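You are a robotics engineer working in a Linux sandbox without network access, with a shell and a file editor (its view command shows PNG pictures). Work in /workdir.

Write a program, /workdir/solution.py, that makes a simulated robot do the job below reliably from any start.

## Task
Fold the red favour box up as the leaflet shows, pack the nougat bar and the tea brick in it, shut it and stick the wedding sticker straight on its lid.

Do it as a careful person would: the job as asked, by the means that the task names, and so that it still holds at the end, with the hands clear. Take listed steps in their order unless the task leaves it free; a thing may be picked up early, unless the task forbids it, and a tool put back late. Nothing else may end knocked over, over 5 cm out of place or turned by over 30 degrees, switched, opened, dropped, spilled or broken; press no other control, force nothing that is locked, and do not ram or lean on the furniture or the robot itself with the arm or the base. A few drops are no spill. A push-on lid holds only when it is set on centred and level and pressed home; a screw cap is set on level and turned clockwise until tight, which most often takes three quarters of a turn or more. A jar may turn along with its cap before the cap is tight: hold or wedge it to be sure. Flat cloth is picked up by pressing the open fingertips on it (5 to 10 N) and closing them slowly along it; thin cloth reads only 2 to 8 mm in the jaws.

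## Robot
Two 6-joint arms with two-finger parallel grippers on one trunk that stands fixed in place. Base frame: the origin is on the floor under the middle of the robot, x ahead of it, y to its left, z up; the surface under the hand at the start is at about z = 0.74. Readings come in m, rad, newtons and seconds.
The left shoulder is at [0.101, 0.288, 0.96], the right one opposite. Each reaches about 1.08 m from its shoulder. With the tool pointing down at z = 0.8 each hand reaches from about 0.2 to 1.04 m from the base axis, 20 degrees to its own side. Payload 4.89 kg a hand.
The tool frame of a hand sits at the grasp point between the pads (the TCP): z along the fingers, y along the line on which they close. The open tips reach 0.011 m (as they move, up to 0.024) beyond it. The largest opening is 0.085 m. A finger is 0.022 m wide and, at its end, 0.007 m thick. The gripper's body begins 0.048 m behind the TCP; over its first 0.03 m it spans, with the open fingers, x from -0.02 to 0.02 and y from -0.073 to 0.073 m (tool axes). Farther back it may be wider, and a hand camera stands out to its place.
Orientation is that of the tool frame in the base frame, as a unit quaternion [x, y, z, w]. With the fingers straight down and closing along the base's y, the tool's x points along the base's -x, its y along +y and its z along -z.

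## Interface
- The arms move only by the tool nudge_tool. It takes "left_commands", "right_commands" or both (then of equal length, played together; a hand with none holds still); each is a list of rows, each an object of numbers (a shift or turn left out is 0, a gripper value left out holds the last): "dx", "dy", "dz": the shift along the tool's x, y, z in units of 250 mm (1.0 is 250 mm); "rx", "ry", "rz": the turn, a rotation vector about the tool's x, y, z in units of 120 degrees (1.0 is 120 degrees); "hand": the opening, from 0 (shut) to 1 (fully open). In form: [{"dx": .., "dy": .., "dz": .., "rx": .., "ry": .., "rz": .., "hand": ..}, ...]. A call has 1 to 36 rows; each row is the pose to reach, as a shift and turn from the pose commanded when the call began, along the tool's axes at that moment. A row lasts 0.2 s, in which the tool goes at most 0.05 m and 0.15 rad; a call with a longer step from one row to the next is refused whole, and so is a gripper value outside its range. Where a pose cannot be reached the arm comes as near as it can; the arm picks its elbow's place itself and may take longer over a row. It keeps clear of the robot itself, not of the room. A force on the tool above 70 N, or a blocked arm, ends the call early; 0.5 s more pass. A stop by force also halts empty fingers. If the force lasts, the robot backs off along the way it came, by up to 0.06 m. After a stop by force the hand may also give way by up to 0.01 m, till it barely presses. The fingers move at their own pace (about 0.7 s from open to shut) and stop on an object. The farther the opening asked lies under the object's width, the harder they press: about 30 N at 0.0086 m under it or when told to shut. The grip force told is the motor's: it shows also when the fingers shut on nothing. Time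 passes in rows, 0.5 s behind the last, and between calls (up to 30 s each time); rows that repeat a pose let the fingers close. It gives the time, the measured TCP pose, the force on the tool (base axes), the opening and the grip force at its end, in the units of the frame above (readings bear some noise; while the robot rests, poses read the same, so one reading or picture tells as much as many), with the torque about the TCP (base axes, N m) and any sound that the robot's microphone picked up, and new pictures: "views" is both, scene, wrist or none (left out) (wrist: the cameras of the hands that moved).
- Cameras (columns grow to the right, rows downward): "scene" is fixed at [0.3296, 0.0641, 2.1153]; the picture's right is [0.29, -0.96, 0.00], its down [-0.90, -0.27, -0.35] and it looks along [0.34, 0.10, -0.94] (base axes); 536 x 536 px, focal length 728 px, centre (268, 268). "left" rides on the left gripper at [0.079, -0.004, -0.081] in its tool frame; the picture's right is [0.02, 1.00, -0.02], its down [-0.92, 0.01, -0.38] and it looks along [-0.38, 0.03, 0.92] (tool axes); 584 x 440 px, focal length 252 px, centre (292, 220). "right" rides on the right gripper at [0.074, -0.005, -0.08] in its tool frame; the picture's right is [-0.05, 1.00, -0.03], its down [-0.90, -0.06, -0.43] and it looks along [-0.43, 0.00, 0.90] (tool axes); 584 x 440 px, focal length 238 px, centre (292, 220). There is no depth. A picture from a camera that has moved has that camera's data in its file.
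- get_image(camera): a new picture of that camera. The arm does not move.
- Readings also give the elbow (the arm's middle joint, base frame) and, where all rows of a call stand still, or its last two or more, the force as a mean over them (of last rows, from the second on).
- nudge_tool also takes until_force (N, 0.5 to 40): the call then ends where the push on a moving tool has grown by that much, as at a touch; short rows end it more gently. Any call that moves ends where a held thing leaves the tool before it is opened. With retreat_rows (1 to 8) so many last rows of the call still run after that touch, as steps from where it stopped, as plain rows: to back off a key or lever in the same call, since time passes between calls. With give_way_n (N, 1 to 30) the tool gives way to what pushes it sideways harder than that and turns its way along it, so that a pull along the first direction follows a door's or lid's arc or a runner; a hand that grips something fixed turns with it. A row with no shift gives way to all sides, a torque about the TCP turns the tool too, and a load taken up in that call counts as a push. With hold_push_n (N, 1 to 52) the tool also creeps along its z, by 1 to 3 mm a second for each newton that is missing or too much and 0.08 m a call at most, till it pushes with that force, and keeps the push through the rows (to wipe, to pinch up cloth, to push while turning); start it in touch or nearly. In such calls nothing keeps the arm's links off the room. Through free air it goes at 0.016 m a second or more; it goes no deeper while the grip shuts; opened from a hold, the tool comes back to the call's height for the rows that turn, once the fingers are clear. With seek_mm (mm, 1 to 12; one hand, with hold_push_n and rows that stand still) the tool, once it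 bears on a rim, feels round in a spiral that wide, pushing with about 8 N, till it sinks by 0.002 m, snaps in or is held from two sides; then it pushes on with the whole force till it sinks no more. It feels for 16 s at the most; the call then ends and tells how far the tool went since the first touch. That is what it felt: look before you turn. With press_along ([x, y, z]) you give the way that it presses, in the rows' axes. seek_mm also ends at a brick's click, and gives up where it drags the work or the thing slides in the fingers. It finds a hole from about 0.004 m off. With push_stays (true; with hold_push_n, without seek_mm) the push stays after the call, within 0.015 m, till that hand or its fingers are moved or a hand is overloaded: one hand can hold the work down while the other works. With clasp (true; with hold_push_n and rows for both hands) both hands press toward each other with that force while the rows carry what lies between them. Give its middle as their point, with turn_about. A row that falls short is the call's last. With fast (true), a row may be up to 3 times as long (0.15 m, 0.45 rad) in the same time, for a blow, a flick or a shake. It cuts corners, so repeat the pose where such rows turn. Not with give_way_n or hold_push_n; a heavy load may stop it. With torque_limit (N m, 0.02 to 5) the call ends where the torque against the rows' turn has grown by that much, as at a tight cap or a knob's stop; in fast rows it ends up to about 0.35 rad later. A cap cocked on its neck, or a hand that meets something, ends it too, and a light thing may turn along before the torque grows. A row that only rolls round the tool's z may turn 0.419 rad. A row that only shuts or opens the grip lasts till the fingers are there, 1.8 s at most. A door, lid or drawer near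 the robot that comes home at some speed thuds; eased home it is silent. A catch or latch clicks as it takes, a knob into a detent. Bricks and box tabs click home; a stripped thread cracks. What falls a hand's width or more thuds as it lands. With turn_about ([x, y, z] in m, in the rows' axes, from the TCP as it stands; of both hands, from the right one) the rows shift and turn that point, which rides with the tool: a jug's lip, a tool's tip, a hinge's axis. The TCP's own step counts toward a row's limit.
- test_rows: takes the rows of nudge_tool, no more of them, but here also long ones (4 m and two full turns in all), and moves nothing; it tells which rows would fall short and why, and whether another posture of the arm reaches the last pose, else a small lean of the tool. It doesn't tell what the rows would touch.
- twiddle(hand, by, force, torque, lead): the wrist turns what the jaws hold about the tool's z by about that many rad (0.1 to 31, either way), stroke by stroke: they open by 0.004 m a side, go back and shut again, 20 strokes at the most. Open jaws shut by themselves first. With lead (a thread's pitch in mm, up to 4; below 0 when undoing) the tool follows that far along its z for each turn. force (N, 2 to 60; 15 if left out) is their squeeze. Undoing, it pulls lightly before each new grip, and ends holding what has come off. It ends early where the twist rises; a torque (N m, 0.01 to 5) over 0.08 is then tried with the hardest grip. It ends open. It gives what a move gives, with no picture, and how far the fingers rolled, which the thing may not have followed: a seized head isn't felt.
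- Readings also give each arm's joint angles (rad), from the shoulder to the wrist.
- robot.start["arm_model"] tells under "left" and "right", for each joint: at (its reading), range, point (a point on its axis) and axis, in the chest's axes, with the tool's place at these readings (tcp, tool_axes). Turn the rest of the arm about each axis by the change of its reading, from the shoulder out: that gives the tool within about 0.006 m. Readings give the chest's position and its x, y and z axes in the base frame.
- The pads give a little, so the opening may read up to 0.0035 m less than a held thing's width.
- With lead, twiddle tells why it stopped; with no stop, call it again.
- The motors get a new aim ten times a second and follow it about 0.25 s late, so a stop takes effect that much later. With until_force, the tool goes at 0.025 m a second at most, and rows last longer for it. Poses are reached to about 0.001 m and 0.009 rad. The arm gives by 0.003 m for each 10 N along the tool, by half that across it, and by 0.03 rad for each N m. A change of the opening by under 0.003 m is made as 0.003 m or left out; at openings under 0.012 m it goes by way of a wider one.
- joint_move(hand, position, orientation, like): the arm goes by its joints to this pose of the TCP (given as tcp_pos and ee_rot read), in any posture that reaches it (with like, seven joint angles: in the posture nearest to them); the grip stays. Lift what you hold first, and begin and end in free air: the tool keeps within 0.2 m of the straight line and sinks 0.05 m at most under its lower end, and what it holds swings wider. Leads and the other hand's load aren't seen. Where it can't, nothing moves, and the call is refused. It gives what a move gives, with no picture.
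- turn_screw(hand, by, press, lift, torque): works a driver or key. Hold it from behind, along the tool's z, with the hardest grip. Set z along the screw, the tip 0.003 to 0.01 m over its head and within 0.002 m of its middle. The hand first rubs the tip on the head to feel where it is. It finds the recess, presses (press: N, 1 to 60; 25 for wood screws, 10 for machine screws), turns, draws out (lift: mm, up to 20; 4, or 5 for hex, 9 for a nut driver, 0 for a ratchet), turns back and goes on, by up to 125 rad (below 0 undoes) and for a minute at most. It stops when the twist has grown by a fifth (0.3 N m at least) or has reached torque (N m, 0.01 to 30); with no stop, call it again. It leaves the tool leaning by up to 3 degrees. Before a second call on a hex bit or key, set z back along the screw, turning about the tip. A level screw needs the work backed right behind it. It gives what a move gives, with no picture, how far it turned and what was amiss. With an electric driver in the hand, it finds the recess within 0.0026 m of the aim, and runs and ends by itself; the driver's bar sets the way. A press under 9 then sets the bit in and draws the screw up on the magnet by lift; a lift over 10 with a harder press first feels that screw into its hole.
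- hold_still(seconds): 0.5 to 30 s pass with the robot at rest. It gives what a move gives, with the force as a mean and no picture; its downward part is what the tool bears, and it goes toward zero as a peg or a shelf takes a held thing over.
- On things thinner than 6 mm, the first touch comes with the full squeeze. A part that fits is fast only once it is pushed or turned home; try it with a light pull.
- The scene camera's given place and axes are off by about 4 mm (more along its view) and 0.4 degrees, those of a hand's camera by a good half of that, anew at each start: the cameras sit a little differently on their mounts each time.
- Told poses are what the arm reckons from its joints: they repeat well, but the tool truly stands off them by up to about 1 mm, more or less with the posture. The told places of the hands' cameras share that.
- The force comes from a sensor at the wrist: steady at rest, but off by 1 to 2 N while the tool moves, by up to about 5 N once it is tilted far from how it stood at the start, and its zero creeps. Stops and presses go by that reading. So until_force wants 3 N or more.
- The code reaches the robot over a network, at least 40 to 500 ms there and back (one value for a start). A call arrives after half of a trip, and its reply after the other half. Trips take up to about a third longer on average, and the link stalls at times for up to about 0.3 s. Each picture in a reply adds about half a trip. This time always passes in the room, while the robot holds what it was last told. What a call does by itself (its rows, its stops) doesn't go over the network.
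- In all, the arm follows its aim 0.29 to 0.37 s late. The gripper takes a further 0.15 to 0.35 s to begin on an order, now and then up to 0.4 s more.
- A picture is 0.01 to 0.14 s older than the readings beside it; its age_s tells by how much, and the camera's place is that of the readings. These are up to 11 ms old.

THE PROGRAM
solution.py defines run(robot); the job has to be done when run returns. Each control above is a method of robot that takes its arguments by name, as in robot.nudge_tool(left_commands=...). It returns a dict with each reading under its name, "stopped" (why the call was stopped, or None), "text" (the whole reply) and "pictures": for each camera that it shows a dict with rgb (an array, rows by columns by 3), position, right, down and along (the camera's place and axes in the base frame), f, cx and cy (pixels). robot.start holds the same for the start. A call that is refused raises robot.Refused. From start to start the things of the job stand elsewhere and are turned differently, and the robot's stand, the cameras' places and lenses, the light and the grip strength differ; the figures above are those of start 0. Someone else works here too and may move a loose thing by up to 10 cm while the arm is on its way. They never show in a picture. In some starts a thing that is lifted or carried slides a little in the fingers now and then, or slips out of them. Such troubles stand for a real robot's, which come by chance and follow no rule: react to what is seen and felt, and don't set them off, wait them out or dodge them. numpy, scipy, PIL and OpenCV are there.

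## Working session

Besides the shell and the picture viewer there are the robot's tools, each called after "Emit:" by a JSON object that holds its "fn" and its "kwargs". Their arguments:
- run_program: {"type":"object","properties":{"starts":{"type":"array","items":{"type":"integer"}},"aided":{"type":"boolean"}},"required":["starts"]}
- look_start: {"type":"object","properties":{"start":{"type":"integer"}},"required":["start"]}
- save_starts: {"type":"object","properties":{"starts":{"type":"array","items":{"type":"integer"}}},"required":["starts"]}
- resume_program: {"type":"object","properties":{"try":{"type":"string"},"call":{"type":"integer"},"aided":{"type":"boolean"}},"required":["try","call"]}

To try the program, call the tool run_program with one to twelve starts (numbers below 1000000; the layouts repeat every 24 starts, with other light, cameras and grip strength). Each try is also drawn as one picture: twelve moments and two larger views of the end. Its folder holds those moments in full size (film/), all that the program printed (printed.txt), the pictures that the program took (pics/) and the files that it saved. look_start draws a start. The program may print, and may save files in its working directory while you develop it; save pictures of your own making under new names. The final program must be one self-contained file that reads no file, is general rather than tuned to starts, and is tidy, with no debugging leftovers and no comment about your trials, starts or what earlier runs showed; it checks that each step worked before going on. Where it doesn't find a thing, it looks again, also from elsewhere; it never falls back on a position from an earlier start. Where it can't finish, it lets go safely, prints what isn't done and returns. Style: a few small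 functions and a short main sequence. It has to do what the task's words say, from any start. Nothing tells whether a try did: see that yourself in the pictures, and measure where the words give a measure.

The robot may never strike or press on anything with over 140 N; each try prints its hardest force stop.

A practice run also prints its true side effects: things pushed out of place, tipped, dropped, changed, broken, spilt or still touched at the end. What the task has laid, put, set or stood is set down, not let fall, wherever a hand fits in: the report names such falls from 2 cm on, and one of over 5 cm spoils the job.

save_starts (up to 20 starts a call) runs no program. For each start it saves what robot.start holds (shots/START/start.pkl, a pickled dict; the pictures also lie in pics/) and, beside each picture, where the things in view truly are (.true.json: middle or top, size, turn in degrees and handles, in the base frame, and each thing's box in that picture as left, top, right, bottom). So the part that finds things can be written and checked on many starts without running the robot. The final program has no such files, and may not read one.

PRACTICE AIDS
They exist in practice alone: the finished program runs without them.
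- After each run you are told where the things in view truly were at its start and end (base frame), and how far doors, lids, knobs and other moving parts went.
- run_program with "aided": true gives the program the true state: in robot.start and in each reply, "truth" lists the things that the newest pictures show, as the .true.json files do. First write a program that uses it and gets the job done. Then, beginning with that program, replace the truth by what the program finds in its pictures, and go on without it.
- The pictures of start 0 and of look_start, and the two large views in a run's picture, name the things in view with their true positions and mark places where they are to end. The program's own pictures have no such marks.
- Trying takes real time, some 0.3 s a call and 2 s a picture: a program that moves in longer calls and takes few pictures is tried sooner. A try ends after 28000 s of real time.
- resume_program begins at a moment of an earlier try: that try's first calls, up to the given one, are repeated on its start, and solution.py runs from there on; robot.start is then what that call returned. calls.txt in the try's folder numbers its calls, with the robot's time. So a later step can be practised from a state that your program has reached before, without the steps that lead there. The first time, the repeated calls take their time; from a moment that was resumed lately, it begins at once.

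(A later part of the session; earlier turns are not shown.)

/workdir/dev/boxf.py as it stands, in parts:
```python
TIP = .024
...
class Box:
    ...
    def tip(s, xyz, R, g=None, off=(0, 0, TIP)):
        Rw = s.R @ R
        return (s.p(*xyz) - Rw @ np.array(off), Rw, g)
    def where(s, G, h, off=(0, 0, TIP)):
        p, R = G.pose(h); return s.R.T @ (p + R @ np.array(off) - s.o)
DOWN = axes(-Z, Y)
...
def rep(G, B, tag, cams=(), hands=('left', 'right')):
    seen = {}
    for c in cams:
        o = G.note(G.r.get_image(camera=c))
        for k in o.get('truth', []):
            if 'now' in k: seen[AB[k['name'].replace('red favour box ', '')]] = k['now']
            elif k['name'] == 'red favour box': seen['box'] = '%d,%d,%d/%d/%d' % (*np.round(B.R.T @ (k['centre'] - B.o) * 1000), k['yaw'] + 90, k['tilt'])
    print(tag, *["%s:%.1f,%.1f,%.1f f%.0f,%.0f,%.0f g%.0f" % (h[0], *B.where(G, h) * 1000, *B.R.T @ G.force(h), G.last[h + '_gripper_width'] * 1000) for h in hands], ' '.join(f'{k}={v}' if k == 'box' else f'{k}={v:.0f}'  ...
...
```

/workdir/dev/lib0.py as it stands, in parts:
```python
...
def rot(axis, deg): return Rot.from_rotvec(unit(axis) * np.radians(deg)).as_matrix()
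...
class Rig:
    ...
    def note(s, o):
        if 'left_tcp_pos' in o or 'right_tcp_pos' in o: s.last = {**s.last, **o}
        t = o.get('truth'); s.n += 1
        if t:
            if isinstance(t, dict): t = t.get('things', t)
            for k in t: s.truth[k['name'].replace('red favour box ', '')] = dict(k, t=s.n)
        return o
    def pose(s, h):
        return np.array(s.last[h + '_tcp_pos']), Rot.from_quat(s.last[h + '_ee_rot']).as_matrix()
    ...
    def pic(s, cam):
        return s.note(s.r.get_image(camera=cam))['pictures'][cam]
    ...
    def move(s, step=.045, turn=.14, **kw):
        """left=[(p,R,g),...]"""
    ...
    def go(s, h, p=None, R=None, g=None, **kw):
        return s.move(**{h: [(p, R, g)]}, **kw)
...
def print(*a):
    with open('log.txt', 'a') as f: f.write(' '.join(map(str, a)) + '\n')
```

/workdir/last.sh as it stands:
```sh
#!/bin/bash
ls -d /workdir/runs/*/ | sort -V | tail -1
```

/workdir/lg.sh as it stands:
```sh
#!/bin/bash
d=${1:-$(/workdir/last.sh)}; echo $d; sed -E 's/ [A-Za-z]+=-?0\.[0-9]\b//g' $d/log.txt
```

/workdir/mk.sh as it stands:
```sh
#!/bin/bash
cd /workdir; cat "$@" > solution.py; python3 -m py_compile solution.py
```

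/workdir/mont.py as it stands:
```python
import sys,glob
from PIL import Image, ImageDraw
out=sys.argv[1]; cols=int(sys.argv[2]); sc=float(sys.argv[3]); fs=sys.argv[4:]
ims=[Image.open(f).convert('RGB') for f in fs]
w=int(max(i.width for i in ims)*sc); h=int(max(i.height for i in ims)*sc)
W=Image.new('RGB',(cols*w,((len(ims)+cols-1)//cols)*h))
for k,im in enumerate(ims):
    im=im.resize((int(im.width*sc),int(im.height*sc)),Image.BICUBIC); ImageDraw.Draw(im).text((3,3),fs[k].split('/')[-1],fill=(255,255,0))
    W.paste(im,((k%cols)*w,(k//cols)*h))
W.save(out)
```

```bash
cd /workdir; cat > dev/e5.py <<'E'
def run(robot):
    G = Rig(robot); G.pic('scene'); B = Box(G)
    RS = rot(Z, 90) @ DOWN; off = (.011, 0, TIP); L, W, H = B.L, B.W, B.H
    RT = rot(Y, -12) @ RS; l = ['left']
    x0 = W / 2 + H + (W - .003) + .018; ye = L / 2 - .0145
    G.move(left=[B.tip((x0, ye + .005, .06), RT, 0, off), B.tip((x0, ye + .005, .008), RT, 0, off)])
    o = G.move(left=[B.tip((x0, ye + .005, -.005), RT, 0, off)], until_force=3, step=.002); rep(G, B, 'touch', (), l)
    z0 = B.where(G, 'left', off)[2]
    G.move(left=[B.tip((x0, ye - .009, z0), RT, 0, off)] * 3, step=.002); rep(G, B, f'in', (), l)
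    r = x0 - W / 2 - H
    def at(a):
        b = np.radians(a + min(.7 * a, 8)); a = np.radians(a)
        return B.tip((W / 2 + H * np.cos(a) + r * np.cos(b), ye - .009, z0 + H * np.sin(a) + r * np.sin(b)), RT, 0, off)
    last = 0
    for a in (14, 20, 26, 34, 50, 70):
        G.move(left=[at(t) for t in range(last + 1, a + 1)] + [(None,)] * 2); last = a; rep(G, B, f'arc {a}', l, l)
    G.note(robot.hold_still(seconds=6)); rep(G, B, f'held', ['scene'], l)
    G.go('left', G.cmd['left'][0] + B.R @ [0, .03, .03]); rep(G, B, f'off', ['scene', 'left'], l)
E
./mk.sh dev/lib0.py dev/boxf.py dev/e5.py
```

```text
(no output)
```

Emit:
{"fn": "resume_program", "kwargs": {"try": "010_start22", "call": 10, "aided": true}}

```text
start 22: the program ran to its end; ended at 55 s after 21 calls; force stops 0; side effects: fav box is still touched; picture: runs/012_start22/film.png
truly, at the start (base frame, m): red favour box middle [0.73, -0.022, 0.748], turned -101.0 degrees; nougat bar middle [0.962, 0.176, 0.756], turned -95.0 degrees; red favour box inside top [0.734, -0.023, 0.749], turned -101.0 degrees; tea brick middle [1.04, 0.282, 0.756], turned 95.0 degrees; wedding sticker middle [0.884, -0.39, 0.821], turned -129.0 degrees; red favour box right inner wall middle [0.691, -0.213, 0.748], turned to 0.0 degrees (shut 90.0, open 0.0); red favour box right wall top middle [0.698, -0.179, 0.748], turned to 0.0 degrees (shut 90.0, open 0.0); label feeder middle [0.919, -0.419, 0.784], turned -129.0 degrees; red favour box right outer wall middle [0.705, -0.144, 0.748], turned to -0.0 degrees (shut 90.0, open 0.0); red favour box right back ear middle [0.793, -0.151, 0.748], turned to 0.0 degrees (shut 90.0, open 0.0); red favour box right front ear middle [0.621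, -0.116, 0.748], turned to -0.0 degrees (shut 90.0, open 0.0); red favour box left inner wall middle [0.769, 0.169, 0.748], turned to 0.0 degrees (shut 90.0, open 0.0); red favour box left front ear middle [0.667, 0.107, 0.748], turned to -0.0 degrees (shut 90.0, open 0.0); red favour box left wall top middle [0.762, 0.135, 0.748], turned to 0.0 degrees (shut 90.0, open 0.0); red favour box right lid wing middle [0.883, -0.16, 0.748], turned to 0.0 degrees (shut 90.0, open 0.0); red favour box left outer wall middle [0.755, 0.1, 0.748], turned to -0.0 degrees (shut 90.0, open 0.0)
truly, at the end (base frame, m): red favour box middle [0.717, -0.02, 0.748], turned -95.0 degrees; nougat bar middle [0.962, 0.176, 0.756], turned -95.0 degrees; red favour box inside top [0.722, -0.02, 0.749], turned -95.0 degrees; tea brick middle [1.04, 0.282, 0.756], turned 95.0 degrees; wedding sticker middle [0.884, -0.39, 0.821], turned -129.0 degrees; red favour box front wall middle [0.629, -0.013, 0.748], turned to 0.0 degrees (shut 90.0, open 0.0); red favour box right outer wall middle [0.707, -0.144, 0.748], turned to 0.0 degrees (shut 90.0, open 0.0); red favour box back wall middle [0.806, -0.027, 0.748], turned to -0.0 degrees (shut 90.0, open 0.0); red favour box right front ear middle [0.621, -0.127, 0.748], turned to 0.0 degrees (shut 90.0, open 0.0); red favour box right wall top middle [0.705, -0.179, 0.748], turned to 0.0 degrees (shut 90.0, open 0.0); red favour box right back ear middle [0.796, -0.14, 0.748], turned to 0.0 degrees (shut 90.0, open 0.0); red favour box left outer wall middle [0.727, 0.105, 0.748], turned to -0.0 degrees (shut 90.0, open 0.0); red favour box left front ear middle [0.639, 0.101, 0.748], turned to 0.0 degrees (shut 90.0, open 0.0); red favour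 box right inner wall middle [0.702, -0.214, 0.748], turned to -0.0 degrees (shut 90.0, open 0.0); red favour box left back ear middle [0.814, 0.087, 0.748], turned to 0.0 degrees (shut 90.0, open 0.0); red favour box left wall top middle [0.73, 0.14, 0.748], turned to 0.0 degrees (shut 90.0, open 0.0)
truly, parts that move: red favour box right inner wall turns from 90 (shut) to 0 (open) degrees: 0 at the start, 0 to 0 on the way, -0 at the end; red favour box right wall top turns from 90 (shut) to 0 (open) degrees: 0 at the start, 0 to 0 on the way, 0 at the end; red favour box right outer wall turns from 90 (shut) to 0 (open) degrees: -0 at the start, -0 to -0 on the way, 0 at the end; red favour box right back ear turns from 90 (shut) to 0 (open) degrees: 0 at the start, 0 to 0 on the way, 0 at the end; red favour box right front ear turns from 90 (shut) to 0 (open) degrees: -0 at the start, -0 to -0 on the way, 0 at the end; red favour box left inner wall turns from 90 (shut) to 0 (open) degrees: 0 at the start, 0 to 0 on the way, -0 at the end; red favour box left front ear turns from 90 (shut) to 0 (open) degrees: -0 at the start, -0 to -0 on the way, 0 at the end; red favour box left wall top turns from 90 (shut) to 0 (open) degrees: 0 at the start, 0 to 0 on the way, 0 at the end
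```

```bash
cd /workdir; ./lg.sh; d=$(./last.sh); python3 mont.py v/m.png 3 0.7 $(ls $d/pics/*left.png | tail -7 | head -6)
```

```text
/workdir/runs/012_start22/
touch l:247.6,94.6,37.6 f1,-1,-0 g0 
in l:245.0,88.4,58.9 f1,-0,-1 g0 
arc 14 l:231.1,88.6,122.3 f1,-1,-0 g0 box=0,0,1/-5/0
arc 20 l:222.6,89.0,140.8 f1,0,-1 g0 box=0,0,1/-5/0
arc 26 l:212.9,88.7,157.8 f1,-0,-0 g0 box=0,0,1/-5/0
arc 34 l:196.1,88.9,178.9 f1,-0,-1 g0 box=0,0,1/-5/0
arc 50 l:155.4,88.8,213.2 f1,-0,-0 g0 box=0,0,1/-5/0
arc 70 l:93.8,89.1,238.8 f1,-0,-1 g0 box=0,0,1/-5/0
held l:93.9,89.1,238.8 f1,-0,-1 g0 box=0,0,1/-5/0
off l:92.1,119.7,269.0 f1,-1,-1 g0 box=0,0,1/-5/0
```

View /workdir/v/m.png

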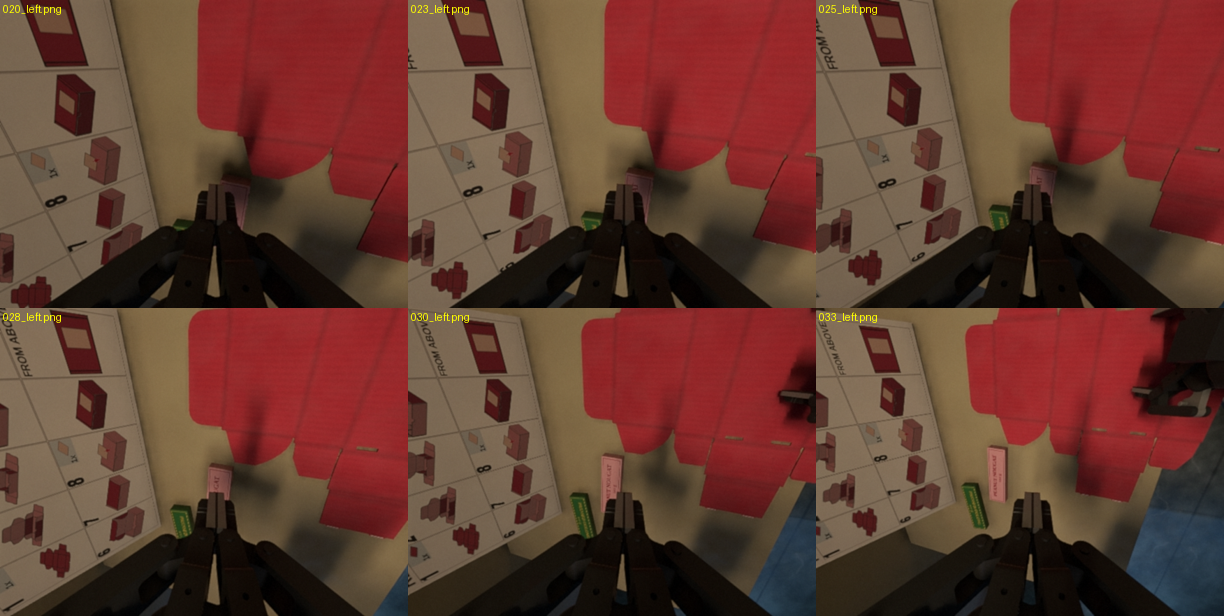

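```bash
cd /workdir; cat > dev/e5.py <<'E'
def run(robot):
    G = Rig(robot)
    RR = rot(Z, 90) @ DOWN
    RL = rot(X, -55) @ rot(Z, -90) @ DOWN
    G.move(right=[([.6, -.05, .90], RR, .042)], left=[([.6, .07, .99], RL, .085)])
    out = []
    for g in (.042, 0, .085):
        G.move(right=[(None, None, g)] * 6)
        out.append((G.pic('left'), G.pose('right'), G.last['right_gripper_width']))
    G.move(right=[([.6, -.08, .86], DOWN, 0)] * 6)
    out.append((G.pic('left'), G.pose('right'), G.last['right_gripper_width']))
    pickle.dump(out, open('prof.pkl', 'wb'))
E
./mk.sh dev/lib0.py dev/boxf.py dev/e5.py
cat > dev/t.py <<'E'
exec(open('/workdir/dev/lib0.py').read()); del print
import json
def project(pic,P):
    d=np.asarray(P)-pic['position']; z=d@pic['along']
    return np.stack([pic['cx']+pic['f']*(d@pic['right'])/z, pic['cy']+pic['f']*(d@pic['down'])/z],-1)
f='/workdir/runs/003_start0/pics/003_left'
pic=json.load(open(f+'.json')); im=cv2.imread(f+'.png')
res=.0004
xs=np.arange(.30,-.13,-res); ys=np.arange(.24,-.24,-res)
P=np.stack([*np.meshgrid(xs,ys,indexing='ij'),np.full((len(xs),len(ys)),.001)],-1)@rot(Z,-1.05).T+[.713,.1928,.742]
uv=project(pic,P).astype(np.float32)
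o=cv2.remap(im,uv[...,0],uv[...,1],cv2.INTER_CUBIC); o=(255*(o/255.)**.6).astype(np.uint8); g=o.copy()
for x in range(-120,301,20):
    r=int(round((.3-x/1000)/res)); cv2.line(g,(0,r),(1200,r),(255,255,0),1); cv2.putText(o,str(x),(0,r),0,.4,(0,0,0))
for y in range(-220,221,20):
    c=int(round((.24-y/1000)/res)); cv2.line(g,(c,0),(c,1200),(255,255,0),1); cv2.putText(o,str(y),(c,12),0,.4,(0,0,0))
cv2.imwrite('/workdir/v/m.png',cv2.addWeighted(o,.75,g,.25,0))
rows=[]
for s in range(24):
    T={}
    for k in (s,s+24):
      for c in ['scene','left','right']:
        if k<40:
          for t in json.load(open(f'shots/{k}/pics/000_{c}.true.json'))['things']: T[t['name'].replace('red favour box ','')]=t
    b=T['red favour box']; L,W=b['size'][:2]
    n=lambda a,k,b_,k2:1000*np.linalg.norm(np.array(T[a][k])-T[b_][k2]) if a in T and b_ in T else np.nan
    H=(n('left wall top','centre','right wall top','centre')-L*1000)/2-3.5
    rows.append((L*1000,W*1000,H,n('right front ear','centre','right front ear','pivot'),n('right lid wing','centre','right lid wing','pivot'),n('right lid wing','handles','right lid wing','pivot'),*(np.array(T['inside']['size'])*1000)))
print(np.round(np.array(sorted(rows,key=lambda r:r[2])),1))
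E
python3 dev/t.py
```

```text
[[185.  114.   57.8  25.1  21.   42.8 141.   88. ]
 [191.  109.   58.   24.1   nan   nan 146.   82. ]
 [192.  117.   59.9  26.    nan   nan 147.   91. ]
 [203.  115.   60.2  25.3  22.2  45.2 158.   88. ]
 [186.  107.   60.3  24.4   nan   nan 142.   80. ]
 [193.  108.   62.1  24.2   nan   nan 148.   81. ]
 [183.  119.   62.3  26.    nan   nan 139.   92. ]
 [194.  115.   62.3  26.1   nan   nan 150.   89. ]
 [186.  108.   62.5  24.2  23.3  46.8 141.   81. ]
 [196.  117.   62.5  25.5   nan   nan 152.   90. ]
 [195.  112.   62.5  25.1   nan   nan 150.   85. ]
 [193.  108.   63.6  24.    nan   nan 149.   82. ]
 [185.  114.   64.2  25.2  24.1  49.2 140.   88. ]
 [182.  109.   64.3  24.7   nan   nan 138.   83. ]
 [198.  114.   64.5  24.5   nan   nan 153.   87. ]
 [203.  108.   65.   23.7   nan   nan 158.   81. ]
 [197.  113.   65.3  25.6  24.7  50.  152.   87. ]
 [196.  111.   66.   25.1   nan   nan 152.   85. ]
 [188.  114.   66.2  25.5  24.7  51.  144.   87. ]
 [188.  107.   66.8  23.   25.1  51.2 144.   80. ]
 [179.  108.   67.   24.5   nan   nan 134.   81. ]
 [192.  118.   67.3  26.    nan   nan 147.   92. ]
 [198.  117.    nan  26.6  26.1  53.7 154.   90. ]
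 [203.  110.    nan  24.4  21.5  44.1 159.   83. ]]
```

View /workdir/v/m.png

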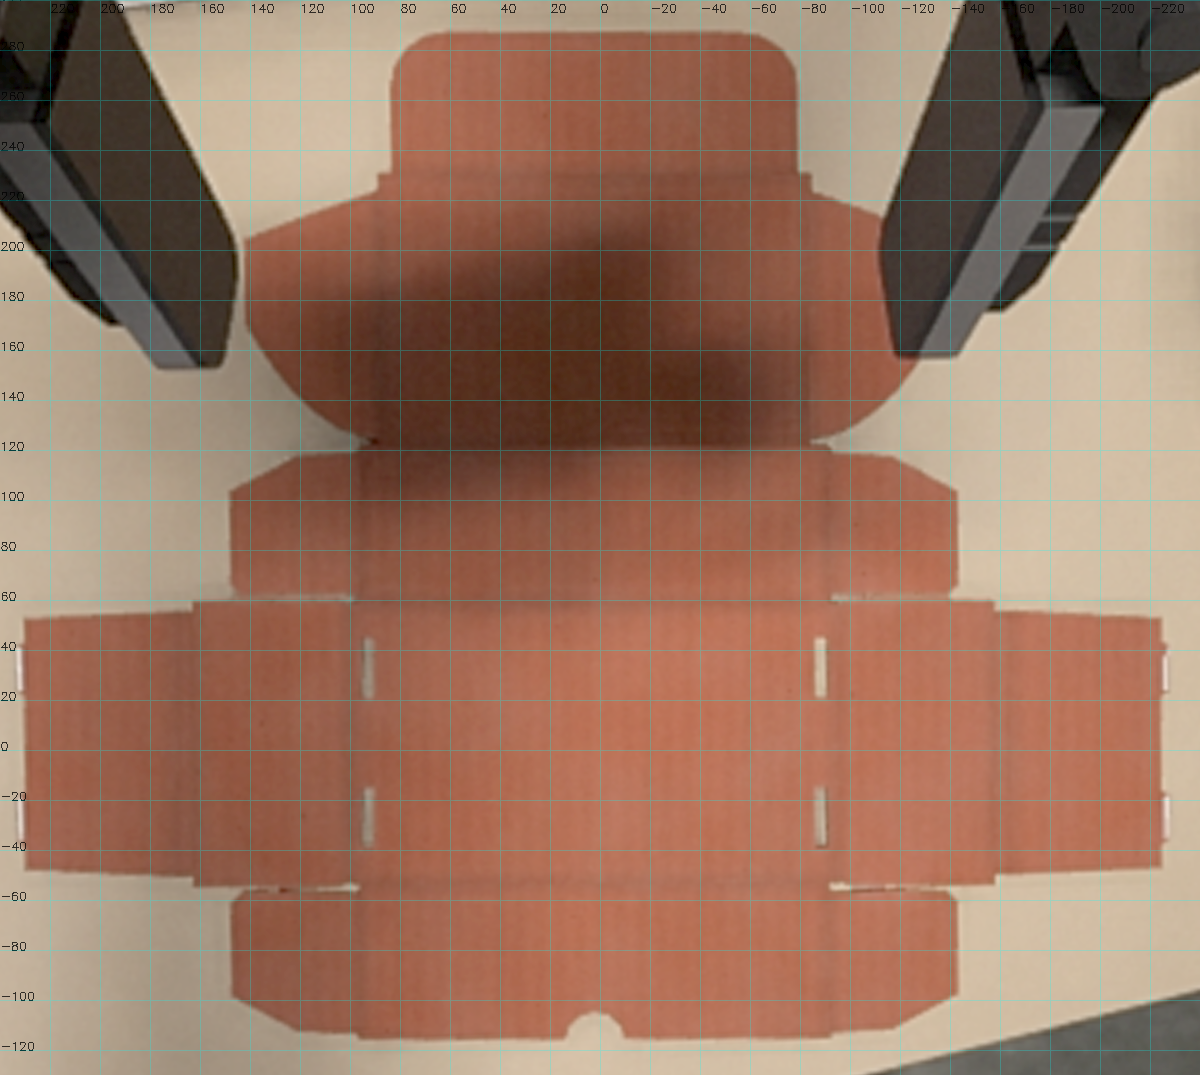

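Emit:
{"fn": "run_program", "kwargs": {"starts": [22], "aided": true}}

```text
start 22: the program ran to its end; ended at 16 s after 9 calls; force stops 0; side effects: none; picture: runs/013_start22/film.png
truly, at the start (base frame, m): red favour box middle [0.73, -0.022, 0.748], turned -101.0 degrees; nougat bar middle [0.962, 0.176, 0.756], turned -95.0 degrees; red favour box inside top [0.734, -0.023, 0.749], turned -101.0 degrees; tea brick middle [1.04, 0.282, 0.756], turned 95.0 degrees; wedding sticker middle [0.884, -0.39, 0.821], turned -129.0 degrees; red favour box right inner wall middle [0.691, -0.213, 0.748], turned to 0.0 degrees (shut 90.0, open 0.0); red favour box right wall top middle [0.698, -0.179, 0.748], turned to 0.0 degrees (shut 90.0, open 0.0); label feeder middle [0.919, -0.419, 0.784], turned -129.0 degrees; red favour box right outer wall middle [0.705, -0.144, 0.748], turned to -0.0 degrees (shut 90.0, open 0.0); red favour box right back ear middle [0.793, -0.151, 0.748], turned to 0.0 degrees (shut 90.0, open 0.0); red favour box right front ear middle [0.621, -0.116, 0.748], turned to -0.0 degrees (shut 90.0, open 0.0); red favour box left inner wall middle [0.769, 0.169, 0.748], turned to 0.0 degrees (shut 90.0, open 0.0); red favour box left front ear middle [0.667, 0.107, 0.748], turned to -0.0 degrees (shut 90.0, open 0.0); red favour box left wall top middle [0.762, 0.135, 0.748], turned to 0.0 degrees (shut 90.0, open 0.0); red favour box right lid wing middle [0.883, -0.16, 0.748], turned to 0.0 degrees (shut 90.0, open 0.0); red favour box left outer wall middle [0.755, 0.1, 0.748], turned to -0.0 degrees (shut 90.0, open 0.0)
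truly, at the end (base frame, m): red favour box middle [0.73, -0.022, 0.748], turned -101.0 degrees; nougat bar middle [0.962, 0.176, 0.756], turned -95.0 degrees; red favour box inside top [0.734, -0.023, 0.749], turned -101.0 degrees; tea brick middle [1.04, 0.282, 0.756], turned 95.0 degrees; wedding sticker middle [0.884, -0.39, 0.821], turned -129.0 degrees; red favour box right front ear middle [0.621, -0.116, 0.748], turned to -0.0 degrees (shut 90.0, open 0.0); red favour box front wall middle [0.643, -0.004, 0.748], turned to -0.0 degrees (shut 90.0, open 0.0); red favour box right outer wall middle [0.705, -0.144, 0.748], turned to -0.0 degrees (shut 90.0, open 0.0); red favour box right wall top middle [0.698, -0.179, 0.748], turned to 0.0 degrees (shut 90.0, open 0.0); red favour box right inner wall middle [0.691, -0.213, 0.748], turned to 0.0 degrees (shut 90.0, open 0.0); red favour box left front ear middle [0.667, 0.107, 0.748], turned to -0.0 degrees (shut 90.0, open 0.0); red favour box right back ear middle [0.793, -0.151, 0.748], turned to 0.0 degrees (shut 90.0, open 0.0); red favour box back wall middle [0.818, -0.04, 0.748], turned to -0.0 degrees (shut 90.0, open 0.0); red favour box left outer wall middle [0.755, 0.1, 0.748], turned to -0.0 degrees (shut 90.0, open 0.0); red favour box left wall top middle [0.762, 0.135, 0.748], turned to 0.0 degrees (shut 90.0, open 0.0); red favour box left back ear middle [0.839, 0.072, 0.748], turned to 0.0 degrees (shut 90.0, open 0.0)
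truly, parts that move: red favour box right inner wall turns from 90 (shut) to 0 (open) degrees: 0 at the start, 0 to 0 on the way, 0 at the end; red favour box right wall top turns from 90 (shut) to 0 (open) degrees: 0 at the start, 0 to 0 on the way, 0 at the end; red favour box right outer wall turns from 90 (shut) to 0 (open) degrees: -0 at the start, -0 to -0 on the way, -0 at the end; red favour box right back ear turns from 90 (shut) to 0 (open) degrees: 0 at the start, 0 to 0 on the way, 0 at the end; red favour box right front ear turns from 90 (shut) to 0 (open) degrees: -0 at the start, -0 to -0 on the way, -0 at the end; red favour box left inner wall turns from 90 (shut) to 0 (open) degrees: 0 at the start, 0 to 0 on the way, 0 at the end; red favour box left front ear turns from 90 (shut) to 0 (open) degrees: -0 at the start, -0 to -0 on the way, -0 at the end; red favour box left wall top turns from 90 (shut) to 0 (open) degrees: 0 at the start, 0 to 0 on the way, 0 at the end
```

```bash
cd /workdir; cat > dev/t2.py <<'E'
exec(open('/workdir/dev/lib0.py').read()); del print
import sys
def project(pic,P):
    d=np.asarray(P)-pic['position']; z=d@pic['along']
    return np.stack([pic['cx']+pic['f']*(d@pic['right'])/z, pic['cy']+pic['f']*(d@pic['down'])/z],-1)
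T=[]
for i,(pic,(p,R),w) in enumerate(pickle.load(open(sys.argv[1]+'/prof.pkl','rb'))):
    res=.0004; zs=np.arange(-.17,.035,res); ys=np.arange(-.09,.11,res)
    Zs,Ys=np.meshgrid(zs,ys,indexing='ij')
    if i<3: P=np.stack([0*Ys-.012,Ys,Zs],-1)
    else: P=np.stack([Ys,0*Ys+.005,Zs],-1)
    uv=project(pic,P@R.T+p).astype(np.float32)
    o=cv2.remap(np.asarray(pic['rgb'])[...,::-1],uv[...,0],uv[...,1],cv2.INTER_CUBIC); o=(255*(o/255.)**.45).astype(np.uint8); g=o.copy()
    for z in range(-160,31,20):
        r=int(round((z/1000+.17)/res)); cv2.line(g,(0,r),(1200,r),(255,255,0),1); cv2.putText(o,str(z),(0,r),0,.4,(0,255,255))
    for y in range(-80,101,20):
        c=int(round((y/1000+.09)/res)); cv2.line(g,(c,0),(c,1200),(255,255,0),1); cv2.putText(o,str(y),(c,12),0,.4,(0,255,255))
    T.append(cv2.addWeighted(o,.75,g,.25,0)); print(w, R.T@(pic['position']-p))
cv2.imwrite('/workdir/v/m2.png',np.hstack([T[0],T[1],T[3]]))
E
python3 dev/t2.py $(./last.sh)
```

```text
0.0421 [-0.239   0.0025 -0.0716]
0.0 [-0.239   0.0025 -0.0716]
0.0853 [-0.239   0.0025 -0.0717]
0.0 [ 0.0017  0.2689 -0.1115]
```

View /workdir/v/m2.png

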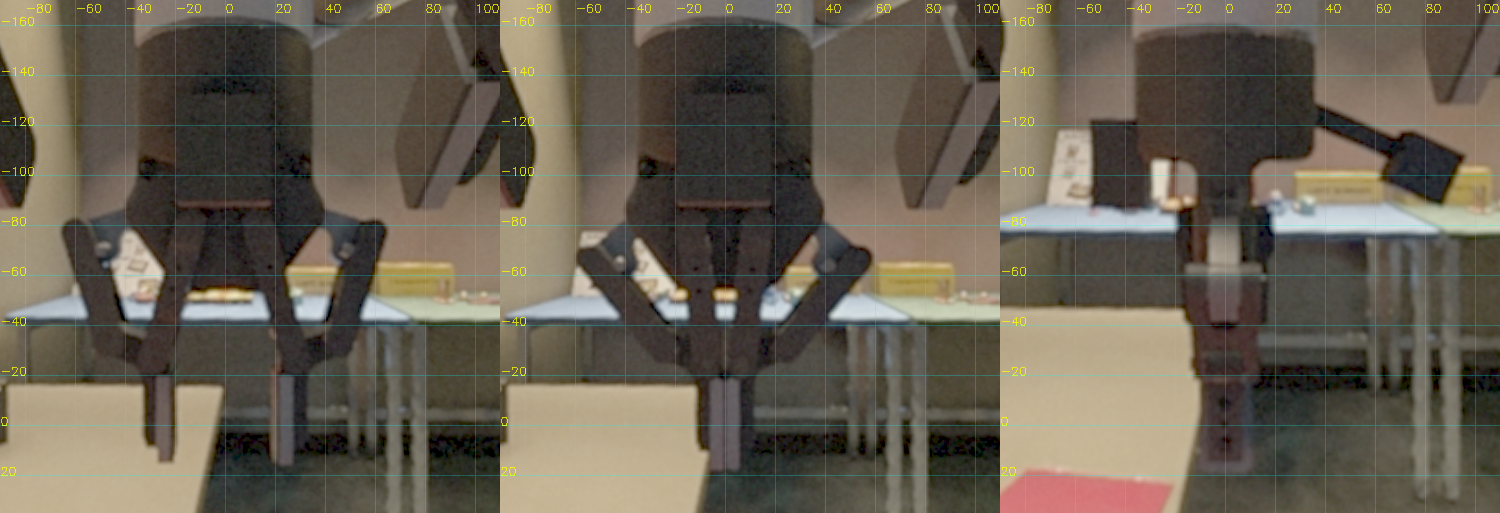

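```bash
cd /workdir && ls && ls dev runs && cat dev/lib0.py dev/boxf.py dev/kin.py && cat mk.sh last.sh lg.sh mont.py
```

```text
__pycache__
dev
last.sh
lg.sh
mk.sh
mont.py
pics
runs
shots
solution.py
start0
tab.py
v
dev:
boxf.py
e1.py
e2.py
e3.py
e4.py
e5.py
kin.py
lib0.py
t.py
t2.py

runs:
003_start0
004_start22
005_start22
006_start22
007_start22
008_start22
009_start22
010_start22
011_start22
012_start22
013_start22
import numpy as np, cv2, pickle
from scipy.spatial.transform import Rotation as Rot, Slerp
np.set_printoptions(precision=4, suppress=True, linewidth=200)

def unit(v):
    v = np.asarray(v, float); return v / np.linalg.norm(v)
def axes(z, y):
    z = unit(z); y = np.asarray(y, float); y = unit(y - z * (y @ z))
    return np.column_stack([np.cross(y, z), y, z])
def rot(axis, deg): return Rot.from_rotvec(unit(axis) * np.radians(deg)).as_matrix()
X, Y, Z = np.eye(3)

class Rig:
    def __init__(s, robot):
        s.r = robot; s.last = robot.start; s.truth = {}; s.cmd = {}; s.n = 0
        s.note(robot.start)
        if 'left_tcp_pos' not in s.last: s.note(robot.hold_still(seconds=.5))
        for h in ('left', 'right'): s.cmd[h] = s.pose(h)
    def note(s, o):
        if 'left_tcp_pos' in o or 'right_tcp_pos' in o: s.last = {**s.last, **o}
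        t = o.get('truth'); s.n += 1
        if t:
            if isinstance(t, dict): t = t.get('things', t)
            for k in t: s.truth[k['name'].replace('red favour box ', '')] = dict(k, t=s.n)
        return o
    def pose(s, h):
        return np.array(s.last[h + '_tcp_pos']), Rot.from_quat(s.last[h + '_ee_rot']).as_matrix()
    def force(s, h): return np.array(s.last[h + '_ft_force'])
    def pic(s, cam):
        return s.note(s.r.get_image(camera=cam))['pictures'][cam]
    def row(s, h, p, R, g):
        p0, R0 = s.cmd[h]
        d = R0.T @ (p - p0) / .25; w = Rot.from_matrix(R0.T @ R).as_rotvec() / np.radians(120)
        r = dict(zip(('dx', 'dy', 'dz', 'rx', 'ry', 'rz'), map(float, [*d, *w])))
        if g is not None: r['hand'] = float(np.clip(g / .085, 0, 1))
        return r
    def move(s, step=.045, turn=.14, **kw):
        """left=[(p,R,g),...]"""
        paths = {h: kw.pop(h) for h in ('left', 'right') if h in kw}
        rows = {h: [] for h in paths}; cur = {h: s.cmd[h] for h in paths}
        for i in range(max(map(len, paths.values()))):
            n = 1; nxt = {}
            for h, P in paths.items():
                w = tuple(P[min(i, len(P) - 1)]) + (None, None)
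                p = cur[h][0] if w[0] is None else np.array(w[0], float); R = cur[h][1] if w[1] is None else w[1]
                rv = Rot.from_matrix(cur[h][1].T @ R).as_rotvec()
                n = max(n, int(np.ceil(np.linalg.norm(p - cur[h][0]) / step - 1e-6)), int(np.ceil(np.linalg.norm(rv) / turn - 1e-6)))
                nxt[h] = (p, R, w[2], rv)
            for h, (p, R, g, rv) in nxt.items():
                for k in range(1, n + 1):
                    rows[h].append((cur[h][0] + (p - cur[h][0]) * k / n, cur[h][1] @ Rot.from_rotvec(rv * k / n).as_matrix(), g))
                cur[h] = (p, R)
        N = len(next(iter(rows.values())))
        for a in range(0, N, 36):
            args = {h + '_commands': [s.row(h, *q) for q in rows[h][a:a + 36]] for h in rows}
            o = s.note(s.r.nudge_tool(**args, **kw))
            for h in rows:
                s.cmd[h] = rows[h][min(a + 36, N) - 1][:2]
                if o['stopped'] or 'hold_push_n' in kw or 'give_way_n' in kw: s.cmd[h] = s.pose(h)
            if o['stopped']:
                'as much as was asked' in o['stopped'] or print('  stopped:', o['stopped']); break
        return o
    def go(s, h, p=None, R=None, g=None, **kw):
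        return s.move(**{h: [(p, R, g)]}, **kw)
    def angles(s):
        return {k: v['now'] for k, v in s.truth.items() if 'now' in v}
def print(*a):
    with open('log.txt', 'a') as f: f.write(' '.join(map(str, a)) + '\n')
TIP = .024
def tiplen(w): return .011 + np.sqrt(.0575**2 - (.037 - (.085 - w) / 2)**2) - .044
class Box:
    def __init__(s, G):
        T = G.truth; b = T['red favour box']
        s.o = np.array(b['centre']) - [0, 0, .0015]
        s.L, s.W = b['size'][:2]
        a = np.radians(b['yaw'] + 90)
        if 'left outer wall' in T and 'right outer wall' in T and T['left outer wall']['t'] == T['right outer wall']['t'] == b['t']:
            d = np.array(T['left outer wall']['pivot']) - T['right outer wall']['pivot']; a = np.arctan2(-d[0], d[1])
        s.R = rot(Z, np.degrees(a))
        s.H = .063
    def p(s, x, y, z): return s.o + s.R @ [x, y, z]
    def tip(s, xyz, R, g=None, off=(0, 0, TIP)):
        Rw = s.R @ R
        return (s.p(*xyz) - Rw @ np.array(off), Rw, g)
    def where(s, G, h, off=(0, 0, TIP)):
        p, R = G.pose(h); return s.R.T @ (p + R @ np.array(off) - s.o)
DOWN = axes(-Z, Y)
AB = {'front wall':'F','back wall':'B','lid':'lid','tuck flap':'tuck'}
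for a in ('left','right'):
    for k,v in {'front ear':'fe','back ear':'be','outer wall':'o','wall top':'t','inner wall':'i','lid wing':'w'}.items(): AB[a+' '+k]=a[0].upper()+v
def rep(G, B, tag, cams=(), hands=('left', 'right')):
    seen = {}
    for c in cams:
        o = G.note(G.r.get_image(camera=c))
        for k in o.get('truth', []):
            if 'now' in k: seen[AB[k['name'].replace('red favour box ', '')]] = k['now']
            elif k['name'] == 'red favour box': seen['box'] = '%d,%d,%d/%d/%d' % (*np.round(B.R.T @ (k['centre'] - B.o) * 1000), k['yaw'] + 90, k['tilt'])
    print(tag, *["%s:%.1f,%.1f,%.1f f%.0f,%.0f,%.0f g%.0f" % (h[0], *B.where(G, h) * 1000, *B.R.T @ G.force(h), G.last[h + '_gripper_width'] * 1000) for h in hands], ' '.join(f'{k}={v}' if k == 'box' else f'{k}={v:.0f}' for k, v in sorted(seen.items()) if k == 'box' or abs(v) > 1.5))
def press(G, B, h, x, y, R, f=20, off=(0, 0, TIP), z=.003):
    G.move(**{h: [B.tip((x, y, z + .011), R, None, off)]})
    o = G.move(**{h: [B.tip((x, y, z - .013), R, None, off)]}, until_force=4, step=.003)
    return G.move(**{h: [(None,)] * 5}, hold_push_n=f, push_stays=True, press_along=(G.cmd[h][1].T @ -Z).tolist())
class Arm:
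    def __init__(s, m, chest_p=(0, 0, .96), chest_R=np.eye(3)):
        k = [0, 1, 3, 4, 5, 6]
        s.at = np.array(m['at'])[k]; s.range = np.array(m['range'])[k]
        C = np.array(chest_R).T
        s.pt = np.array(m['point'])[k] @ C.T + chest_p; s.ax = np.array([unit(a) for a in np.array(m['axis'])[k] @ C.T])
        s.tcp = C @ m['tcp'] + chest_p; s.R = C @ np.array(m['tool_axes']).T
    def fk(s, q):
        R = np.eye(3); t = np.zeros(3); P = []; A = []
        Rs = Rot.from_rotvec(s.ax * (q - s.at)[:, None]).as_matrix()
        for i in range(6):
            P.append(R @ s.pt[i] + t); A.append(R @ s.ax[i])
            t = R @ (s.pt[i] - Rs[i] @ s.pt[i]) + t; R = R @ Rs[i]
        return R @ s.tcp + t, R @ s.R, np.array(P), np.array(A)
    def ik(s, p, R, q):
        q = np.array(q, float)
        for _ in range(100):
            pc, Rc, P, A = s.fk(q)
            e = np.r_[p - pc, .3 * Rot.from_matrix(R @ Rc.T).as_rotvec()]
            if np.linalg.norm(e) < 1e-4: break
            J = np.vstack([np.cross(A, pc - P).T, .3 * A.T])
            d = J.T @ np.linalg.solve(J @ J.T + 1e-4 * np.eye(6), e)
            q = np.clip(q + d * min(1, .3 / np.abs(d).max()), *s.range.T)
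        return q, np.linalg.norm(e)
#!/bin/bash
cd /workdir; cat "$@" > solution.py; python3 -m py_compile solution.py
#!/bin/bash
ls -d /workdir/runs/*/ | sort -V | tail -1
#!/bin/bash
d=${1:-$(/workdir/last.sh)}; echo $d; sed -E 's/ [A-Za-z]+=-?0\.[0-9]\b//g' $d/log.txt
import sys,glob
from PIL import Image, ImageDraw
out=sys.argv[1]; cols=int(sys.argv[2]); sc=float(sys.argv[3]); fs=sys.argv[4:]
ims=[Image.open(f).convert('RGB') for f in fs]
w=int(max(i.width for i in ims)*sc); h=int(max(i.height for i in ims)*sc)
W=Image.new('RGB',(cols*w,((len(ims)+cols-1)//cols)*h))
for k,im in enumerate(ims):
    im=im.resize((int(im.width*sc),int(im.height*sc)),Image.BICUBIC); ImageDraw.Draw(im).text((3,3),fs[k].split('/')[-1],fill=(255,255,0))
    W.paste(im,((k%cols)*w,(k//cols)*h))
W.save(out)
```

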